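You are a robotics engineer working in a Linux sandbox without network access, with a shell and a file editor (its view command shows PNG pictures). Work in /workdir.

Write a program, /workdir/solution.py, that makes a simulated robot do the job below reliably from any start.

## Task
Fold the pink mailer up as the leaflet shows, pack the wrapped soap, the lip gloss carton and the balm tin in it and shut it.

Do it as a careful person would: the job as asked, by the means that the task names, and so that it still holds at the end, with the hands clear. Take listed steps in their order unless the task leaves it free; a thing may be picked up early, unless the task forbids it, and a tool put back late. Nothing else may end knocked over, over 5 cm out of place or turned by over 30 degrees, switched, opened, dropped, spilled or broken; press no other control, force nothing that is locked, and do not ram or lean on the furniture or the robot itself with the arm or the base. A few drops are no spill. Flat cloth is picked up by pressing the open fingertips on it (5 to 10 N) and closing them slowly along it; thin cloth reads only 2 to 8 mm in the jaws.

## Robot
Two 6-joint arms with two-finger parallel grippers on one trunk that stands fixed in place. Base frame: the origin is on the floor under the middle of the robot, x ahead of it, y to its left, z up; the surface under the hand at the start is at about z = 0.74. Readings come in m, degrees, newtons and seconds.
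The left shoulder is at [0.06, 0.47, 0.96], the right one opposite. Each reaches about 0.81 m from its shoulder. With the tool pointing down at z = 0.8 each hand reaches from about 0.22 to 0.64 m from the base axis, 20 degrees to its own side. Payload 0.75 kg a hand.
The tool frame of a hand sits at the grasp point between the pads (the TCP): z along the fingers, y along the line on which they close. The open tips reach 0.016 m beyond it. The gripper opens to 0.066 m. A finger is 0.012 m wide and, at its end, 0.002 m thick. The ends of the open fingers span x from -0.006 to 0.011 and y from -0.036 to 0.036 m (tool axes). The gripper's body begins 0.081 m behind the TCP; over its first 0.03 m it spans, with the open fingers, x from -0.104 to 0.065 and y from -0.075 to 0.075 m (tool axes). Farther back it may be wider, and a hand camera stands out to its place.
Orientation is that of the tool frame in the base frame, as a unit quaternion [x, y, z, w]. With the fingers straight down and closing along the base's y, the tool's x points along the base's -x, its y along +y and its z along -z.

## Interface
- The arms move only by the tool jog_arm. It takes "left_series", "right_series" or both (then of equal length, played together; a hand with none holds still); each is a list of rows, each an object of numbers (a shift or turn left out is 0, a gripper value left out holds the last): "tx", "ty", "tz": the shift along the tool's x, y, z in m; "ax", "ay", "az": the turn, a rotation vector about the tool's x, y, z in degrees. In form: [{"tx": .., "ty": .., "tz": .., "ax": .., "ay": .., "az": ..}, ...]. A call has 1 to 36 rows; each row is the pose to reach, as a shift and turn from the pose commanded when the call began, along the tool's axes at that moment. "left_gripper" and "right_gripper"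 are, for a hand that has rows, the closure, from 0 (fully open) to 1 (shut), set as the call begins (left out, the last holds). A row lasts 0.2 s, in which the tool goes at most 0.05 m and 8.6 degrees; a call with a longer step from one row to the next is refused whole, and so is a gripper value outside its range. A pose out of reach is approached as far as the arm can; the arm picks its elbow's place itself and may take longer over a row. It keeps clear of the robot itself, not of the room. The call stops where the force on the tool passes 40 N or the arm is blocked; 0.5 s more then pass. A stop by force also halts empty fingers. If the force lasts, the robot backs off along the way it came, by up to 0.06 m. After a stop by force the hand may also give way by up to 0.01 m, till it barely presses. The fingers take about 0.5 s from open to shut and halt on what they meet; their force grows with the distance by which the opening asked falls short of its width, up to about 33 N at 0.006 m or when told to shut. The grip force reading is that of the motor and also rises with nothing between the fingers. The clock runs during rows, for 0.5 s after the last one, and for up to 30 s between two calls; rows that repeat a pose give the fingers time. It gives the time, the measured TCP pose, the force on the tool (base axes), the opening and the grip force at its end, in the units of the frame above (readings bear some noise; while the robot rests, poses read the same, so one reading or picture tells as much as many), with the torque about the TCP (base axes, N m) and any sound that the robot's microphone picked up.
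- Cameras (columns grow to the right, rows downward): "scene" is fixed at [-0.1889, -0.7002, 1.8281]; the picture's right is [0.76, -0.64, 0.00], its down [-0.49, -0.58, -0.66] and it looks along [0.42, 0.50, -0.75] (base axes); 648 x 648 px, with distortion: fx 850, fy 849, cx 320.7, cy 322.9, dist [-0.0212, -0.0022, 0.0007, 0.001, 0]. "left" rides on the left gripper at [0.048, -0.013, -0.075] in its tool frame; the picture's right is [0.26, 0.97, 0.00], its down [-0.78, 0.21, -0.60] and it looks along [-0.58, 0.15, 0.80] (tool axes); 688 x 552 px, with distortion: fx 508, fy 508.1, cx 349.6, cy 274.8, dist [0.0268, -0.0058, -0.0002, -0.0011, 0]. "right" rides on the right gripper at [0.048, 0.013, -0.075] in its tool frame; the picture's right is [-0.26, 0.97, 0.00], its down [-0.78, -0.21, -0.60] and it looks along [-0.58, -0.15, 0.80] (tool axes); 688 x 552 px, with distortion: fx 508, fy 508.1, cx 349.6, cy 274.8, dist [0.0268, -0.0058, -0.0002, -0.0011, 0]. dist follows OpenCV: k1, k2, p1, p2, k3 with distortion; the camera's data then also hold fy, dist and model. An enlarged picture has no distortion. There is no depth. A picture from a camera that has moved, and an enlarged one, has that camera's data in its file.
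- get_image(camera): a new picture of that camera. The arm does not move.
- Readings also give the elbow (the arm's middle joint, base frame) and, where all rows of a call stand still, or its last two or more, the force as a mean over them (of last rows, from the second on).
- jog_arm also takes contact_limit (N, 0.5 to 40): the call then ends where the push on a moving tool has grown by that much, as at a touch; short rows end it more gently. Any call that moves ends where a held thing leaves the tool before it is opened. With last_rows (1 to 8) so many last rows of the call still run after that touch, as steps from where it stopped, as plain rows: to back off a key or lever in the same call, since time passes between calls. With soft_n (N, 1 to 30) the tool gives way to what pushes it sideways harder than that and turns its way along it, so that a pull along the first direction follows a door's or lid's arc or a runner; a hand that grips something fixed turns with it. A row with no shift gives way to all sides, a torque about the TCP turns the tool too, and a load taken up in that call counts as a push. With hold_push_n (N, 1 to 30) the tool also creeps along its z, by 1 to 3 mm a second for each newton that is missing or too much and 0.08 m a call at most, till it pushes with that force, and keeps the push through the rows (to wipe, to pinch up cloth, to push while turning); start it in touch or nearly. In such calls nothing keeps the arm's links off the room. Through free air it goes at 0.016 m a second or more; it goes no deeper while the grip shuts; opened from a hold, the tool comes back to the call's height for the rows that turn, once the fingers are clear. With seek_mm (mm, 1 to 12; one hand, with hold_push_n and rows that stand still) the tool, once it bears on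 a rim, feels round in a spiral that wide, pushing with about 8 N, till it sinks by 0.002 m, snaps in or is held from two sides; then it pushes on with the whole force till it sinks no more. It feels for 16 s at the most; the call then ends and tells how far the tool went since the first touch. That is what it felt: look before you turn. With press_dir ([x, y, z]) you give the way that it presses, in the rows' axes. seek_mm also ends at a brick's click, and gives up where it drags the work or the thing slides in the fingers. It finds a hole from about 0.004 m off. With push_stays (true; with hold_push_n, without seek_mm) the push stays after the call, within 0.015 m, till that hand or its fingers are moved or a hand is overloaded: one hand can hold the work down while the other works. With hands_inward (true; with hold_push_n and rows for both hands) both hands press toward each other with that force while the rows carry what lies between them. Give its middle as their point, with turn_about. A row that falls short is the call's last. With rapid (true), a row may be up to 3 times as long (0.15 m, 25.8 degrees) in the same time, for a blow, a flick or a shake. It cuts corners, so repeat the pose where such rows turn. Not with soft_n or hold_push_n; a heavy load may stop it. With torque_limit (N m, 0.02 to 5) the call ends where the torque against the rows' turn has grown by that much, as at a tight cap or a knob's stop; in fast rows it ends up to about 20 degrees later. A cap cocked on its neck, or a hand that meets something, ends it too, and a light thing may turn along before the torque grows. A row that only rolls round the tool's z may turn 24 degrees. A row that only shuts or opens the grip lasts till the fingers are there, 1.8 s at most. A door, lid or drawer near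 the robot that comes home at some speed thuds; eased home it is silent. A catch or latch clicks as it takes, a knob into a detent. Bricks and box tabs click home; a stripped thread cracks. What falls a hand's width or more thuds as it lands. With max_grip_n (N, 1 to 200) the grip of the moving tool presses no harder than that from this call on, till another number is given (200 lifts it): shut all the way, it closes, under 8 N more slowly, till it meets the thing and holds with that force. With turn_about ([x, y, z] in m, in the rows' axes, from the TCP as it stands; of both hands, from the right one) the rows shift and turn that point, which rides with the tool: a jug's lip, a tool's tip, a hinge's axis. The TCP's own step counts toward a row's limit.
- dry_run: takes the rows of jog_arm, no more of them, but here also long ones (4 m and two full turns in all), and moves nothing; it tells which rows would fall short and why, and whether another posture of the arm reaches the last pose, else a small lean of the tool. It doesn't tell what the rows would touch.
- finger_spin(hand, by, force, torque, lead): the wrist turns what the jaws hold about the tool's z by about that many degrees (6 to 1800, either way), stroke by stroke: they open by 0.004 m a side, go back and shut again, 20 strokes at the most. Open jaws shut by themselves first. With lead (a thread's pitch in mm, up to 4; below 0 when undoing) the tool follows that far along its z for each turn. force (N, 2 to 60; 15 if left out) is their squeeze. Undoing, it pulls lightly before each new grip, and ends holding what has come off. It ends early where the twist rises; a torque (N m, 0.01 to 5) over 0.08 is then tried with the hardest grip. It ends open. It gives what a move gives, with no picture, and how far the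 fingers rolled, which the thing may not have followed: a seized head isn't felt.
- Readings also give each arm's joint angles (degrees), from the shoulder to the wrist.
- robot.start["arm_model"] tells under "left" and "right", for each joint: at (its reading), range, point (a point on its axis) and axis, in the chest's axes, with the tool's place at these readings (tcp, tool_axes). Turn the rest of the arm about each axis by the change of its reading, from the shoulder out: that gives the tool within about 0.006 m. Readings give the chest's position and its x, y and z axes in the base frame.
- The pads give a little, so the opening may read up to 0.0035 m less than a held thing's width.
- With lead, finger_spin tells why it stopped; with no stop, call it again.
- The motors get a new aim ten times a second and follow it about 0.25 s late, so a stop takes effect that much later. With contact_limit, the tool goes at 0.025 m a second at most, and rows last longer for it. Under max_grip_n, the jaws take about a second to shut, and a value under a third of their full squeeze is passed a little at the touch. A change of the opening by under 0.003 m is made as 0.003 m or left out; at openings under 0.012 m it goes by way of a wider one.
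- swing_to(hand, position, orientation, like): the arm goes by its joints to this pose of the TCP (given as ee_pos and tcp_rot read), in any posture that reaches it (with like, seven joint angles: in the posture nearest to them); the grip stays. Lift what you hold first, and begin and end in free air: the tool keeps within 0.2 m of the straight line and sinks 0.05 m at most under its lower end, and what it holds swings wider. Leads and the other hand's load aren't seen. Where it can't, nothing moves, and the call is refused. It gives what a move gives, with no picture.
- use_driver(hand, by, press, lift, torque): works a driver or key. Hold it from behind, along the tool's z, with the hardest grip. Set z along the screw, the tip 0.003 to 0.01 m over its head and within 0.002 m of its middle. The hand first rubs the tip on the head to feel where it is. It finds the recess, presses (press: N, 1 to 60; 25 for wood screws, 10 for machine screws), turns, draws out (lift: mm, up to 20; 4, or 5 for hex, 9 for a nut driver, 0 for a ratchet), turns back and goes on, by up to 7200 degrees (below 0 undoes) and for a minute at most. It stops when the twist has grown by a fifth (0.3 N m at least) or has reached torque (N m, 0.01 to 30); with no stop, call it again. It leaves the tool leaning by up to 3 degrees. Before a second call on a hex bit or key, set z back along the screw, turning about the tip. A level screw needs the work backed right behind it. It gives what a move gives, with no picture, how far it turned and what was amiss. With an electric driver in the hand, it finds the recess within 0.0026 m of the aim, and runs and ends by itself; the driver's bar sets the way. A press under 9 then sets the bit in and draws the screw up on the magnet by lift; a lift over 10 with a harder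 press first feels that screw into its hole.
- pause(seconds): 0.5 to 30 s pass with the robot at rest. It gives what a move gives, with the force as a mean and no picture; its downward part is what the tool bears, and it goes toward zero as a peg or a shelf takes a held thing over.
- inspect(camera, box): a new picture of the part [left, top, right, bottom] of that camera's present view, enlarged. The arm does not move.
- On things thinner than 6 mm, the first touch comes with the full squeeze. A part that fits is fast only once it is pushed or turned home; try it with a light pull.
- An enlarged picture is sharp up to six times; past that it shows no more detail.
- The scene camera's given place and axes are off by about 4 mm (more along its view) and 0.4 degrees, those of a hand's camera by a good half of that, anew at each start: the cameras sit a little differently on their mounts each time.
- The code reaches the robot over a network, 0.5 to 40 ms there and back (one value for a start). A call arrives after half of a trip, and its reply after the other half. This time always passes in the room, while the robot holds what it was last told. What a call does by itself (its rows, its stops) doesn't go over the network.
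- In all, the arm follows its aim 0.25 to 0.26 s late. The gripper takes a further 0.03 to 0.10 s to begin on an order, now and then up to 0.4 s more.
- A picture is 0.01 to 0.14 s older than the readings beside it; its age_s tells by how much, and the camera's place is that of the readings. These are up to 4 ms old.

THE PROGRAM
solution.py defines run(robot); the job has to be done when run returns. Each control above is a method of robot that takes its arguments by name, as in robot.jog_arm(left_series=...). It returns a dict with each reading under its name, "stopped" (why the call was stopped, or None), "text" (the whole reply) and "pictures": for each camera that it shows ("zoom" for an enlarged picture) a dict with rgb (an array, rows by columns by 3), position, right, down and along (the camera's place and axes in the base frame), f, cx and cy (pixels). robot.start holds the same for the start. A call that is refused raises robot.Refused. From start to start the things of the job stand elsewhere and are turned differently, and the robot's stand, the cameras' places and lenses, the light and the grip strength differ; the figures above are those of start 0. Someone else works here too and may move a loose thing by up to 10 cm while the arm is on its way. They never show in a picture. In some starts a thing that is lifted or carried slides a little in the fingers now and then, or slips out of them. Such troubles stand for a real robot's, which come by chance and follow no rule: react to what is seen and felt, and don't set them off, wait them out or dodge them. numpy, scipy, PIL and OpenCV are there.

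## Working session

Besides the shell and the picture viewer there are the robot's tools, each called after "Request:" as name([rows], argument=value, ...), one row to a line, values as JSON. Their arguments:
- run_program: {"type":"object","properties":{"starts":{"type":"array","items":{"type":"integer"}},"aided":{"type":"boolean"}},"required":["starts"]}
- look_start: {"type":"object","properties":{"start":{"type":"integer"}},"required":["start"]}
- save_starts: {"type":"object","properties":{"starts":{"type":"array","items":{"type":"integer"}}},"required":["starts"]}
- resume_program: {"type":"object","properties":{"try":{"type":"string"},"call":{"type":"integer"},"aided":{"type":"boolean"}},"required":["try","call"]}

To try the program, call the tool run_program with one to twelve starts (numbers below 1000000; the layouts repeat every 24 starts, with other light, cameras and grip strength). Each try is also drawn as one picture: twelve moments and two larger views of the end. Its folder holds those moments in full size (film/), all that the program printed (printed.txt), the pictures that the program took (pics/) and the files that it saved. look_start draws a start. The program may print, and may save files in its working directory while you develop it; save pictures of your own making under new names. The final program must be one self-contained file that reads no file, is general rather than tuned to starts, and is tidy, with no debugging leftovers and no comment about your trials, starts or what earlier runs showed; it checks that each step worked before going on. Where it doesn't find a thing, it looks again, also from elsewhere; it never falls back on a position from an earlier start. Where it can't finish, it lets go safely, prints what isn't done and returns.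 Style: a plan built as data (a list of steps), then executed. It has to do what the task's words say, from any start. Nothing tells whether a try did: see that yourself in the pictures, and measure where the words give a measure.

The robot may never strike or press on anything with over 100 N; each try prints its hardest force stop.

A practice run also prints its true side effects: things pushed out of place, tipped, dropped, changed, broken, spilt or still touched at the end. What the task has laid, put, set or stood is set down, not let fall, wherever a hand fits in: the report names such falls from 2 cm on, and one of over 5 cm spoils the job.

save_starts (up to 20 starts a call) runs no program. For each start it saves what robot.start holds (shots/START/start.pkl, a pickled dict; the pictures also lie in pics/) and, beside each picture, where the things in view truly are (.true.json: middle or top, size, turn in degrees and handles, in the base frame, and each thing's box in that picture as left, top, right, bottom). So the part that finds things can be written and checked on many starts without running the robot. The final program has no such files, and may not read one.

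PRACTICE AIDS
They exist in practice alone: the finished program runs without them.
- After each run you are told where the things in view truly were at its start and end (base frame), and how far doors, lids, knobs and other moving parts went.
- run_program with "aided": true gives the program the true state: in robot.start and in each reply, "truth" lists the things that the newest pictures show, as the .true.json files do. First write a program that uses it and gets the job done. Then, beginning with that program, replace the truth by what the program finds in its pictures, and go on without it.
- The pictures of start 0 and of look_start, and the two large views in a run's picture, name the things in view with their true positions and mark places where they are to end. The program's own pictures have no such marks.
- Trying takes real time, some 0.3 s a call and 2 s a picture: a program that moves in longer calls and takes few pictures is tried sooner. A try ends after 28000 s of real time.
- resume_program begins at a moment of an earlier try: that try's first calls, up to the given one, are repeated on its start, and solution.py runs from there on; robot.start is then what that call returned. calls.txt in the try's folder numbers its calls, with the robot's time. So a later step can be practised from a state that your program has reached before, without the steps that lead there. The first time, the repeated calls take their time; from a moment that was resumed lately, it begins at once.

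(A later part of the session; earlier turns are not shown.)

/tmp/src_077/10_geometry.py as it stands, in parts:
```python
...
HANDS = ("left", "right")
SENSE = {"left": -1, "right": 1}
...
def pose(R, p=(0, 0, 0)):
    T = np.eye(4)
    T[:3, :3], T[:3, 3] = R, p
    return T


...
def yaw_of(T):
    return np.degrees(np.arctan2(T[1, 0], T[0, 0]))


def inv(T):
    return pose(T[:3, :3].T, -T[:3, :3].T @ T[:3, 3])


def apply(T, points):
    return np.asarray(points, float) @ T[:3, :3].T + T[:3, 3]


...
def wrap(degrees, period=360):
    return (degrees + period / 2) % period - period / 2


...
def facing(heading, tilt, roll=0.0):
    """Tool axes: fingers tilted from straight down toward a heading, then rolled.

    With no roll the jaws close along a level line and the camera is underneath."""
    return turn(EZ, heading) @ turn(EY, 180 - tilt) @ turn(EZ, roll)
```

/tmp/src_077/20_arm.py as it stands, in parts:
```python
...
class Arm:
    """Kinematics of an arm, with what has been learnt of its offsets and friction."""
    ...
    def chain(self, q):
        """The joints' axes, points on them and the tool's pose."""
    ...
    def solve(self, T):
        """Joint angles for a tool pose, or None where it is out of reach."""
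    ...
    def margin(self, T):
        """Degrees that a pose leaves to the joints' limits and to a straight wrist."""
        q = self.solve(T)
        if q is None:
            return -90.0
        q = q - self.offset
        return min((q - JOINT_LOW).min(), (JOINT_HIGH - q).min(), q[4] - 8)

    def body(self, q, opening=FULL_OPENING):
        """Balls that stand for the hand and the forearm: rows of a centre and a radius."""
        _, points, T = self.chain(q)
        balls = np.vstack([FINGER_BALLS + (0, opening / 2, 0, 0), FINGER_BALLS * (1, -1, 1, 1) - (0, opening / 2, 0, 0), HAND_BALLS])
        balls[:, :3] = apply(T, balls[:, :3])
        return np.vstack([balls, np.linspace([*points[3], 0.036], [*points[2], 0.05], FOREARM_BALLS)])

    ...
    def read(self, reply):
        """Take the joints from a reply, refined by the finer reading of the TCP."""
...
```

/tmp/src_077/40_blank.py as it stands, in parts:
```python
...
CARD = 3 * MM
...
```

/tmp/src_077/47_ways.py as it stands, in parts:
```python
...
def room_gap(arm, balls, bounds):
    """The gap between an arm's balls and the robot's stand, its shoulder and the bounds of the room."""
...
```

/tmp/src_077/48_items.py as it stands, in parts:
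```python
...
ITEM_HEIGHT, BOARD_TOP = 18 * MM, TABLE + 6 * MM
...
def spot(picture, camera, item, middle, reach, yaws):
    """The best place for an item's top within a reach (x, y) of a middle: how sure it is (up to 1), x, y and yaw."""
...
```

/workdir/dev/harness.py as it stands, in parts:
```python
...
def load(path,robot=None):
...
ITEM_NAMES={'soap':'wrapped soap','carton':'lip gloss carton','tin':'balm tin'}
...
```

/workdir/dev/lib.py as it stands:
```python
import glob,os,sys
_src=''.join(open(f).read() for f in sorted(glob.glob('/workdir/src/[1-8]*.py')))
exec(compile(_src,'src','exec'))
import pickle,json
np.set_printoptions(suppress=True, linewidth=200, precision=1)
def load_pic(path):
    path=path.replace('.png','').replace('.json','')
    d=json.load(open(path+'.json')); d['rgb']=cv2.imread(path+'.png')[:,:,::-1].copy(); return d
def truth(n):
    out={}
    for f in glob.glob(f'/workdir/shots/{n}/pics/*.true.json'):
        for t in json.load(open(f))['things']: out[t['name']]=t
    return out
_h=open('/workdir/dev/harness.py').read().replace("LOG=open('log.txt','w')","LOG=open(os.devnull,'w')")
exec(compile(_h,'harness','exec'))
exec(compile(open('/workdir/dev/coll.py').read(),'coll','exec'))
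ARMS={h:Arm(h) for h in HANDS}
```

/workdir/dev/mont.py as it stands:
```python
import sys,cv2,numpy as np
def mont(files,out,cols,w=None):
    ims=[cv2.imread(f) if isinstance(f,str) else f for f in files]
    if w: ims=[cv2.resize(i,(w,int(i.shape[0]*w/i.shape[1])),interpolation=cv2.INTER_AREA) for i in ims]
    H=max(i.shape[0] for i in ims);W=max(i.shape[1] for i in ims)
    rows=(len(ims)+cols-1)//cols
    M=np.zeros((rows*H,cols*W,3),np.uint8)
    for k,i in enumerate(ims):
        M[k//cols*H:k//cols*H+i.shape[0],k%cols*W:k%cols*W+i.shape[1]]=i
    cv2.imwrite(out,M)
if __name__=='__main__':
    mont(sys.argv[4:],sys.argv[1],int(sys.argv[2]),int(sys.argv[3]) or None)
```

```bash
cd /workdir; for n in 0 1 2 4 5 6; do echo == $n; grep 'LOOK' runs/077_start$n/log.txt | sed -E 's/ [0-9]+s at\([^)]*\)//; s/rock 0\/0//; s/ (liw|lwto|riw|rwto)=90\/[0-9]+//g; s/LOOK //' | tr '\n' '|' | cut -c1-1500; echo; grep 'found\|close' runs/077_start$n/log.txt | sed -E 's/ l:m.*//' | tr '\n' '|'; echo;  done
```

```text
== 0
#60 0.93 err(-1,-1,0.0)  |#79 0.93 err(-0,-1,0.1)  llwi=15/17|#99 0.93 err(-0,19,0.2) rock 43/43 bw=46/43|#110 0.95 err(-0,-1,0.4)  fw=83/82|#125 0.94 err(0,-1,0.6)  bw=81/83 lbe=13/-2|#135 0.82 err(-1,1,0.3)  |#156 0.73 err(-1,1,0.5)  rbe=86/86 rfe=87/86|#166 0.93 err(1,-1,0.3)  lbe=7/-2|#189 0.94 err(1,-1,0.6)  lbe=87/86 lfe=91/90|#206 0.96 err(1,-1,0.2)  llwi=-5/-4|#253 0.95 err(1,-2,0.0)  |#296 0.96 err(1,-3,0.2)  low=90/90|#313 0.97 err(1,-3,0.2)  llwi=91/91|#330 0.98 err(1,-4,0.4) |#339 0.95 err(-1,-1,0.6)  l=-5/-1 tuf=5/0|#357 0.95 err(-1,-1,0.7)  l=-6/-1 tuf=6/0|#376 0.90 err(-0,-1,0.1)  l=-5/-1 tuf=6/0|#387 0.89 err(-0,-1,0.0)  l=-6/-1 tuf=6/0|#407 0.89 err(-1,-2,-0.2)  l=-7/-1 tuf=6/0|#419 0.89 err(-0,-1,0.5)  bw=94/90 l=-5/1 tuf=63/60|#443 0.90 err(-1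,-2,-0.0)  l=95/91|

#340 found soap [  87.8  371.5 -420.3    0. ]|#342 close soap 0.80 370 -421 -2|#344 close soap 0.68 370 -420 0|#358 found carton [  78.3  371.5 -336.     0. ]|#360 close carton 0.79 371 -336 0|#362 close carton 0.65 371 -336 0|#377 found tin [ 54.3 656.4   1.3   0. ]|#379 found tin [  91.2  371.5 -257.4    0. ]|#381 close tin 0.92 367 -254 345|#383 close tin 0.41 342 -284 345|#388 found tin [ 54.3 656.4   1.3   0. ]|#390 found tin [  90.5  339.5 -295.2    0. ]|#392 close tin 0.91 337 -294 345|#394 close tin 0.90 337 -294 345|
== 1
#62 0.99 err(-0,1,-0.2)  |#81 0.98 err(-1,1,-0.4)  llwi=15/16|#101 0.90 err(1,16,-0.3) rock 44/44 bw=42/44|#112 0.98 err(1,0,-0.3)  fw=82/82|#127 0.96 err(1,-0,-0.3)  bw=82/83 lbe=12/-2|#137 0.90 err(-0,0,-0.2)  |#158 0.97 err(-0,-0,-0.1)  rbe=84/85 rfe=87/87|#168 1.00 err(1,0,-0.4)  |#191 0.97 err(1,0,-0.1)  lbe=83/86 lfe=94/92|#208 0.98 err(0,0,-0.3)  llwi=-4/-4|#255 0.96 err(1,-1,-0.3)  |#299 0.96 err(1,-2,0.1)  low=90/90|#316 0.98 err(1,-3,0.0)  llwi=92/92|#333 0.98 err(1,-3,-0.4) |#342 0.89 err(0,-1,-0.6)  tuf=4/0|#362 0.90 err(0,-0,-0.6)  tuf=5/0|#383 0.88 err(-0,-1,-0.4)  l=-5/-1 tuf=5/0|#401 0.89 err(0,-0,-0.3)  l=-5/-1 tuf=5/0|#413 0.84 err(0,1,0.5)  tuf=63/61|#437 0.76 err(1,-1,0.4)  l=96/91|

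#343 found soap [ 44.6 697.2  -4.5  36. ]|#345 found soap [  89.1  438.4 -222.6    0. ]|#347 close soap 0.77 439 -221 -4|#349 close soap 0.69 439 -221 -6|#363 found carton [ 53.  673.9  59.5  90. ]|#365 found carton [  86.6  435.5 -304.   174. ]|#367 close carton 0.78 437 -306 356|#369 close carton 0.62 437 -306 356|#384 found tin [  89.8  429.6 -385.4    0. ]|#386 close tin 0.90 429 -385 330|#388 close tin 0.88 430 -385 330|
== 2
#35 0.99 err(0,0,-0.0)  |#53 0.98 err(0,-0,-0.0)  llwi=16/17|#73 1.00 err(-1,17,-0.4) rock 43/43 bw=43/43|#84 0.99 err(-0,-0,0.4)  |#99 0.92 err(-0,-0,0.0)  bw=82/81|#109 0.96 err(0,0,-0.1)  |#130 0.70 err(0,0,0.1)  bw=78/72 rbe=85/87 rfe=85/85|#140 1.00 err(-1,-0,-0.0)  |#163 0.99 err(0,0,0.1)  lbe=85/88 lfe=85/91|#180 0.99 err(-0,-0,-0.0)  lfe=85/91 llwi=-2/-4|#222 0.86 err(-1,-2,0.2)  lfe=85/91|#265 0.89 err(-1,-1,0.4)  low=90/90|#282 0.87 err(-1,-1,-0.4)  llwi=94/94|#299 0.86 err(-1,-1,-0.4) |#308 0.93 err(-0,2,0.1) |#326 0.93 err(-1,2,0.1) |#347 0.94 err(-1,2,0.1) |#365 0.94 err(-2,2,-0.1) |#377 0.99 err(-1,1,-0.2)  tuf=58/60|#398 0.84 err(-1,2,0.2)  l=89/91|

#309 found soap [  89.5  592.5 -210.9   48. ]|#311 close soap 0.84 602 -203 48|#313 close soap 0.66 598 -207 48|#327 found carton [  69.2  528.5 -152.8   48. ]|#329 found carton [  85.7  531.4 -155.7   48. ]|#331 close carton 0.85 561 -166 50|#333 close carton 0.67 560 -167 50|#348 found tin [ 92.9 470.4 -97.5   0. ]|#350 close tin 0.93 470 -99 0|#352 close tin 0.90 471 -99 0|
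== 4
#36 0.98 err(0,-0,-0.0)  |#54 0.98 err(-0,-0,-0.4)  llwi=13/16|#74 0.97 err(-0,15,-0.4) rock 43/43 bw=41/43 l=4/0 tuf=-5/0|#85 0.97 err(-0,-1,-0.3)  |#100 0.99 err(-0,-1,-0.0)  bw=81/82|#110 0.98 err(-0,1,-0.4)  |#131 0.97 err(-0,0,-0.2)  bw=82/73 rbe=77/86 rfe=87/87|#137 0.99 err(-0,0,-0.2)  bw=82/73 rbe=76/86|#147 0.98 err(0,-0,-0.2)  |#170 0.97 err(1,-0,-0.2)  lbe=89/88 lfe=89/92|#187 0.96 err(1,-0,-0.1)  llwi=-5/-5|#239 0.97 err(-0,-2,-0.5)  |#284 0.93 err(-0,-2,-0.3)  low=90/90|#301 0.91 err(-0,-2,-0.1)  llwi=90/92|#318 0.97 err(-0,-2,0.0) |#327 0.84 err(-2,-1,-0.7) |#345 0.86 err(-2,-1,-0.6) |#365 0.86 err(-2,-1,-0.6) |#383 0.89 err(-2,-1,0.1) |#395 0.84 err(-2,-1,-0.2)  tuf=63/60|#419 0.88 err(-2,-1,-0.8)  l=93/91|

#328 found soap [  91.9  400.6 -292.3   24. ]|#330 close soap 0.81 399 -293 22|#332 close soap 0.71 399 -293 22|#346 found carton [  82.2  365.7 -213.8   24. ]|#348 close carton 0.80 367 -215 22|#350 close carton 0.64 367 -215 22|#366 found tin [  91.7  336.6 -141.1    0. ]|#368 close tin 0.88 333 -140 0|#370 close tin 0.86 334 -140 0|
== 5
#56 0.87 err(-0,-0,0.1)  |#72 0.86 err(-1,-0,0.4)  llwi=8/8|#73 0.87 err(-0,-0,0.4)  bw=-1/-0 fw=0/-0 llwi=8/8|#74 0.87 err(-1,0,0.4)  |#92 0.86 err(-1,0,0.2)  llwi=22/21|#112 0.86 err(-1,22,0.8) rock 45/45 bw=49/44|#123 0.96 err(-0,-0,0.3)  |#138 0.93 err(1,0,0.7)  bw=80/81 lbe=17/-2|#148 0.83 err(0,1,0.4)  |#169 0.99 err(0,1,0.3)  rbe=83/86 rfe=86/87|#179 0.92 err(1,-1,0.6)  lbe=15/-2|#202 0.96 err(1,-0,0.7)  lbe=87/86 lfe=91/89|#219 0.93 err(1,-1,0.5)  llwi=-4/-4|#262 0.98 err(2,-0,0.4)  lfe=94/89|#307 0.94 err(2,-2,0.4)  low=90/90|#324 0.96 err(2,-2,0.6)  llwi=92/92|#341 0.97 err(2,-2,0.6) |#350 0.94 err(1,-1,0.3) |#368 0.93 err(1,-0,0.4)  l=-4/0 tuf=5/0|#387 0.92 err(1,-1,0.5)  l=-4/0 tuf=5/0|#405 0.92 err(1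,-1,0.4)  l=-5/0 tuf=5/0|#417 0.89 err(1,1,0.3)  tuf=62/60|#438 0.66 err(2,-1,0.5)  l=95/91|

#351 found soap [  91.   336.6 -190.6   18. ]|#353 close soap 0.79 333 -193 18|#355 close soap 0.73 333 -193 16|#369 found carton [  84.9  362.8 -272.    18. ]|#371 close carton 0.75 361 -273 18|#373 close carton 0.66 364 -272 18|#388 found tin [  92.6  386.  -350.5    0. ]|#390 close tin 0.86 382 -349 330|#392 close tin 0.89 383 -349 330|
== 6
#61 0.99 err(1,1,0.0)  |#80 0.99 err(1,1,0.1)  llwi=17/18|#100 1.00 err(-1,17,-0.1) rock 42/43 bw=42/42|#115 0.72 err(0,-0,0.0)  |#134 0.76 err(0,-0,-0.2)  bw=80/80 lbe=13/-2 tuf=6/1|#148 0.65 err(-0,-0,-0.3)  tuf=16/1|#173 0.70 err(-0,-0,-0.2)  bw=77/71 rbe=93/88 rfe=86/86 tuf=18/1|#187 0.76 err(1,0,-0.2)  lbe=5/-2 tuf=16/1|#214 0.79 err(1,-0,-0.2)  lbe=88/87 lfe=87/91 tuf=14/1|#235 0.76 err(0,0,-0.2)  lfe=87/91 llwi=-4/-4 tuf=5/1|#277 0.92 err(-1,0,-0.0)  lfe=87/91|#324 0.91 err(-0,-0,-0.1)  low=90/90|#341 0.92 err(-0,-0,0.2)  llwi=88/94|#362 0.80 err(0,-8,0.1) |#375 0.83 err(-0,-0,-0.2) |#397 0.86 err(-0,0,-0.2) |#411 0.84 err(-1,0,-0.2) |#425 0.82 err(-0,1,-0.2) |#448 0.82 err(-1,2,0.1) |#470 0.85 err(-0,0,-0.3) |#486 0.81 err(-0,1,-0.6)  tuf=61/60|#514 0.81 err(0,1,-0.0)  l=87/91|

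#376 found soap [  87.8  435.5 -161.5   90. ]|#378 close soap 0.77 431 -163 86|#380 close soap 0.70 431 -164 84|#398 found carton [  87.6  519.8 -170.2   90. ]|#400 close carton 0.82 517 -169 86|#402 close carton 0.82 544 -159 86|#412 found carton [  86.1  546.  -155.7   90. ]|#414 close carton 0.80 546 -159 88|#416 close carton 0.68 546 -159 88|#426 found carton [  85.6  546.  -155.7   90. ]|#428 close carton 0.81 546 -159 88|#430 close carton 0.67 545 -160 88|#449 found tin [  87.8  609.9 -155.7    0. ]|#451 close tin 0.93 603 -158 30|#453 close tin 0.89 604 -158 30|
```

```bash
cd /workdir; R=runs/077_start6; ls $R/pics | grep -v json | tr '\n' ' ' | cut -c1-900; python3 dev/mont.py /tmp/m.png 3 440 $R/seen_0100.jpg $R/seen_0115.jpg $R/seen_0148.jpg $R/seen_0362.jpg $R/seen_0514.jpg runs/077_start5/seen_0438.jpg
```

```text
000_left.png 000_right.png 000_scene.png 005_scene.png 008_left.png 011_left.png 013_left.png 016_left.png 018_left.png 022_left.png 026_right.png 029_right.png 031_right.png 034_right.png 036_right.png 039_right.png 043_scene.png 044_zoom.png 048_zoom.png 049_left.png 056_left.png 078_zoom.png 080_zoom.png 081_left.png 088_left.png 100_zoom.png 102_zoom.png 125_zoom.png 127_zoom.png 138_zoom.png 139_zoom.png 142_left.png 146_zoom.png 161_zoom.png 162_zoom.png 165_left.png 168_zoom.png 177_zoom.png 178_zoom.png 181_left.png 184_zoom.png 205_zoom.png 206_zoom.png 209_left.png 212_zoom.png 221_zoom.png 222_zoom.png 224_left.png 228_zoom.png 251_zoom.png 252_zoom.png 254_left.png 258_zoom.png 274_zoom.png 275_zoom.png 277_left.png 280_zoom.png 322_zoom.png 324_zoom.png 371_zoom.png 373_zoom.png 389_zoom.png 391_zoom.png 407_zoom.png 408_zoom.png 410_left.png 414_zoom.png 421_zoom.png 422_zo
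```

View /tmp/m.png

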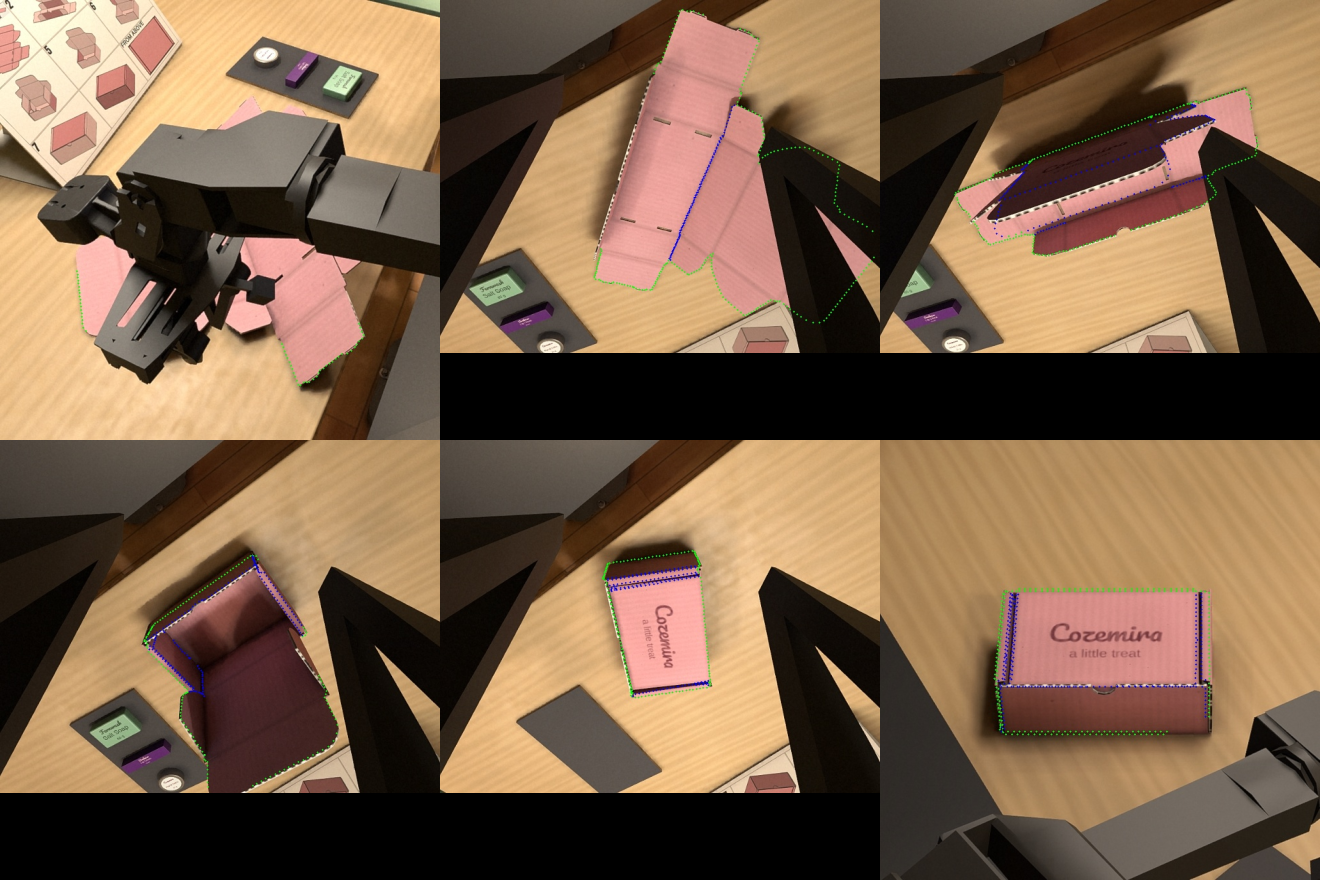

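```bash
cd /workdir; cat > /tmp/a.py <<'EOF'
exec(open('/workdir/dev/lib.py').read())
cams=[]
for n in range(24):
    s=pickle.load(open(f'shots/{n}/start.pkl','rb')); p=s['pictures']['scene']; cams.append(np.array(p['position']))
print(np.round(np.array(cams)*100).astype(int).tolist())
pts={'box':np.array([(x,y,z) for x in np.linspace(0.25,0.52,6) for y in np.linspace(0.0,0.36,7) for z in (0.75,0.82)]),
 'board':np.array([(x,y,0.76) for x in np.linspace(0.3,0.6,6) for y in np.linspace(-0.42,-0.09,7)])}
def hidden(arm,T,cam,P):
    q=arm.solve(T); balls=np.vstack([arm.body(q),np.linspace([*arm.chain(q)[1][2],0.05],[*arm.shoulder,0.07],6)])
    d=P-cam; d/=np.linalg.norm(d,axis=1,keepdims=True)
    off=np.linalg.norm(np.cross(d[:,None],balls[:,:3]-cam),axis=2)
    return (off<balls[:,3]+0.012).any(1).mean()
for h in HANDS:
    arm=Arm(h); s=-SENSE[h]
    for x,y,z,hd,t in [(0.32,0.47 if h=='left' else 0.42,1.0,0,0),(0.27,0.55,0.95,20,0),(0.27,0.56,0.88,20,0),(0.25,0.35,0.95,-30,0),(0.2,0.25,1.0,-55,0),(0.22,0.22,1.05,-55,0),(0.45,0.5,1.05,0,20),(0.5,0.55,1.0,10,30),(0.3,0.5,1.1,0,20),(0.12,0.22,1.0,-75,0),(0.13,0.2,0.98,-75,0)]:
        T=pose(facing(s*hd,t),(x,s*y,z)); m=arm.margin(T)
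        if m<0: print(h,x,y,z,'no',round(m)); continue
        q=arm.solve(T)
        print(h,x,y,z,hd,t,'m',round(m),'j3',round(q[2]),'gap',round(1000*room_gap(arm,arm.body(q),(0.585,0.65))),' '.join(f"{100*hidden(arm,T,c,pts['box' if h=='left' else 'board']):2.0f}" for c in cams))
EOF
python3 /tmp/a.py
```

```text
[[-19, -70, 183], [-12, -95, 218], [26, 70, 160], [-2, -32, 157], [14, 17, 180], [-17, -105, 206], [16, 65, 146], [17, 62, 152], [-7, -92, 212], [4, -80, 182], [36, 60, 167], [-15, -80, 163], [-26, -23, 153], [15, -64, 160], [26, -47, 163], [48, -73, 147], [-7, -55, 182], [24, -53, 159], [1, -27, 163], [20, -95, 168], [32, 53, 156], [3, 19, 173], [12, -55, 156], [-24, -67, 178]]
left 0.32 0.47 1.0 0 0 m 44 j3 120 gap 99  0  0 58  0  0  0 93 68  0  0 18  0  0  0  0  0  0  0  0  0 14  0  0  0
left 0.27 0.55 0.95 20 0 m 39 j3 133 gap 22  0  0  6  0  0  0 31 10  0  0  0  0  0  0  0  0  0  0  0  0  0  0  0  0
left 0.27 0.56 0.88 20 0 m 31 j3 141 gap 12  0  0  1  0  0  0 14  5  0  0  0  0  0  0  0  0  0  0  0  0  0  0  0  0
left 0.25 0.35 0.95 -30 0 m 39 j3 133 gap 68  0  0 36  0 12  0 60 55  0  0 18  0  0  0  0  0  0  0  0  0 23 18  0  0
left 0.2 0.25 1.0 -55 0 m 44 j3 120 gap 103  0  0  5  0 20  0 15 18  0  0  1  0  1  0  0  0  0  0  1  0  5 36  0  0
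left 0.22 0.22 1.05 -55 0 m 35 j3 105 gap 128  0  0  5  0 32  0  2  8  0  0  5  0  0  0  0  0  0  0  1  0  6 57  0  0
left 0.45 0.5 1.05 0 20 m 57 j3 102 gap 69  0  0 67  0  0  0 81 79  0  0 25  0  0  0  0  0  0  0  0  0 15  0  0  0
left 0.5 0.55 1.0 10 30 m 35 j3 107 gap 27  0  0 45  0  0  0 93 56  0  0  6  0  0  0  0  0  0  0  0  0  0  0  0  0
left 0.3 0.5 1.1 0 20 m 43 j3 116 gap 53  0  0 52  0  0  0 99 80  0  0 10  0  0  0  0  0  0  0  0  0  8  0  0  0
left 0.12 0.22 1.0 -75 0 m 44 j3 120 gap 95  0  0  0  1  0  0  0  0  0  0  0  0  7  0  0  0  1  0  2  0  0 13  0  0
left 0.13 0.2 0.98 -75 0 m 49 j3 119 gap 122  2  1  0  6  1  0  0  0  1  0  0  0 17  0  0  0  4  0  6  0  0 15  0  2
right 0.32 0.42 1.0 0 0 m 44 j3 119 gap 107 71 52  0 14  0 52  0  0 50 69  0 55  2 79 33 14 48 48 10 38  0  0 67 71
right 0.27 0.55 0.95 20 0 m 39 j3 133 gap 22 48 29  0  0  0 55  0  0 21 29  0 83  0 12  0  2  7  0  0 33  0  0  5 60
right 0.27 0.56 0.88 20 0 m 31 j3 141 gap 12 43 19  0  0  0 43  0  0 17 17  0 81  0  7  0  0  7  0  0 19  0  0  2 57
right 0.25 0.35 0.95 -30 0 m 39 j3 133 gap 68 48 33  0 50  0 33  0  0 33 33  0 45 29 36 14  0 38 21 36 10  0  2 43 60
right 0.2 0.25 1.0 -55 0 m 44 j3 120 gap 103 40  7  0 71 10  5  0  0  7  7  0 24 50  5  0  0 31  2 55  0  0 12 10 62
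right 0.22 0.22 1.05 -55 0 m 35 j3 105 gap 128 40  5  0 93 14  2  0  0  2  0  0 26 31  0  5  0 36  2 83  0  0 19  5 64
right 0.45 0.5 1.05 0 20 m 57 j3 102 gap 69 64 57  0  0  0 55  0  0 60 71  0 50  0 71 17 71 33 33  0 48  0  0 52 62
right 0.5 0.55 1.0 10 30 m 35 j3 107 gap 27 64 52  0  0  0 67  0  0 52 60  0 62  0 57  0 60 26 14  0 69  0  0 38 64
right 0.3 0.5 1.1 0 20 m 43 j3 116 gap 53 67 50  0  0  0 62  0  0 52 74  0 50  0 69  7  0 26 21  0 31  0  0 52 64
right 0.12 0.22 1.0 -75 0 m 44 j3 120 gap 95 31  0  0 33  0  2  0  0  0  0  0 33 79  0  0  0 12  0 17  0  0  0  0 64
right 0.13 0.2 0.98 -75 0 m 49 j3 119 gap 122 29  0  0 33  0  2  0  0  0  0  0 26 79  0  0  0 14  0 17  0  0  2  0 60
```

```bash
cd /workdir; cat > /tmp/b.py <<'EOF'
exec(open('/workdir/dev/lib.py').read())
ims=[]
for f in sorted(glob.glob('runs/077_*/packed_*.pkl'),key=lambda f:(f.split('/')[1],int(f[-7:-4]))):
    d=pickle.load(open(f,'rb')); out=[]
    for it in ('soap','carton','tin'):
        s,x,y,yaw=spot(d['pic'],d['camera'],it,apply(d['box'],(0,0,CARD+ITEM_HEIGHT)),(0.08,0.08),range(0,180,6))
        u=apply(inv(d['box']),(x,y,0))*1000
        t=d['truth'].get(ITEM_NAMES[it]); tu=apply(inv(d['box'])@d['C'],t['centre'])*1000 if t else None
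        out.append(f"{it} {s:.2f} ({u[0]:.0f},{u[1]:.0f},{wrap(yaw-yaw_of(d['box'])-90,180):.0f})"+(f"/({tu[0]:.0f},{tu[1]:.0f})" if t else ''))
    print(f[9:],*out)
    if 'tin' in f or 'start0/packed_soap' in f or 'start0/packed_carton' in f: cv2.imwrite(f'/tmp/p{len(ims)}.png',d['pic']['rgb'][:,:,::-1]); ims.append(f'/tmp/p{len(ims)}.png')
os.system('python3 dev/mont.py /tmp/m.png 4 340 '+' '.join(ims))
EOF
python3 /tmp/b.py
```

```text
start0/packed_soap_354.pkl soap 0.86 (-23,2,-3)/(-24,3) carton 0.11 (-46,-36,-87)/(201,-385) tin 0.09 (50,-40,-63)
start0/packed_carton_373.pkl soap 0.84 (-49,5,-3)/(-51,6) carton 0.79 (-6,1,-3)/(-8,0) tin 0.08 (39,-42,-63)/(165,-313)
start0/packed_tin_404.pkl soap 0.85 (-41,5,-3)/(-43,6) carton 0.82 (-4,2,-3)/(-5,3) tin 0.94 (45,5,-63)/(45,7)
start1/packed_soap_359.pkl soap 0.83 (-24,1,3)/(-24,4) carton 0.10 (-46,-36,-87)/(249,-330) tin 0.06 (49,-39,-63)/(281,-403)
start1/packed_carton_380.pkl soap 0.84 (-49,1,-3)/(-51,4) carton 0.78 (-6,4,-3)/(-7,5) tin 0.06 (66,-38,-63)/(281,-402)
start1/packed_tin_398.pkl soap 0.84 (-48,1,-3)/(-49,4) carton 0.77 (-9,4,-3)/(-10,5) tin 0.96 (41,-1,-63)/(42,2)
start2/packed_soap_323.pkl soap 0.78 (-23,-3,-3)/(-26,-4) carton 0.23 (-4,-91,39)/(248,-156) tin 0.25 (-1,-89,-63)/(171,-135)
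start2/packed_carton_344.pkl soap 0.75 (-49,-2,-3)/(-52,-5) carton 0.71 (-6,6,-3)/(-8,-3) tin 0.29 (-1,-89,-63)/(170,-135)
start2/packed_tin_362.pkl soap 0.74 (-48,-3,-3)/(-50,-5) carton 0.71 (-7,3,-3)/(-9,-2) tin 0.94 (42,-0,-63)/(42,0)
start4/packed_soap_342.pkl soap 0.85 (-24,-0,-3)/(-27,2) carton 0.11 (-46,-35,-87)/(140,-280) tin 0.08 (50,-39,-63)/(80,-228)
start4/packed_carton_362.pkl soap 0.84 (-50,-1,-3)/(-52,1) carton 0.77 (-7,5,-3)/(-8,3) tin 0.18 (-13,-42,-63)/(80,-228)
start4/packed_tin_380.pkl soap 0.83 (-47,-1,-3)/(-49,1) carton 0.77 (-8,5,-3)/(-9,4) tin 0.93 (41,3,-63)/(40,4)
start5/packed_soap_365.pkl soap 0.85 (-23,-3,-2)/(-24,0) carton 0.11 (-46,-35,-86)/(183,-325) tin 0.08 (50,-38,-62)/(240,-381)
start5/packed_carton_384.pkl soap 0.82 (-43,-2,-2)/(-43,0) carton 0.74 (-7,3,-2)/(-8,-1) tin 0.08 (48,-38,-62)/(241,-380)
start5/packed_tin_402.pkl soap 0.83 (-46,-1,-2)/(-47,2) carton 0.76 (-9,2,-2)/(-10,-1) tin 0.95 (42,1,-62)/(42,4)
start6/packed_soap_390.pkl soap 0.85 (-24,1,3)/(-26,4) carton 0.11 (-45,-34,-87)/(251,-165) tin 0.08 (2,-88,-63)/(324,-133)
start6/packed_carton_441.pkl soap 0.84 (-50,2,3)/(-52,4) carton 0.75 (-9,6,-3)/(-10,5) tin 0.12 (-14,-41,-63)/(327,-113)
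start6/packed_tin_463.pkl soap 0.85 (-49,2,4)/(-50,4) carton 0.77 (-8,8,-2)/(-9,6) tin 0.91 (43,5,-62)/(44,7)
```

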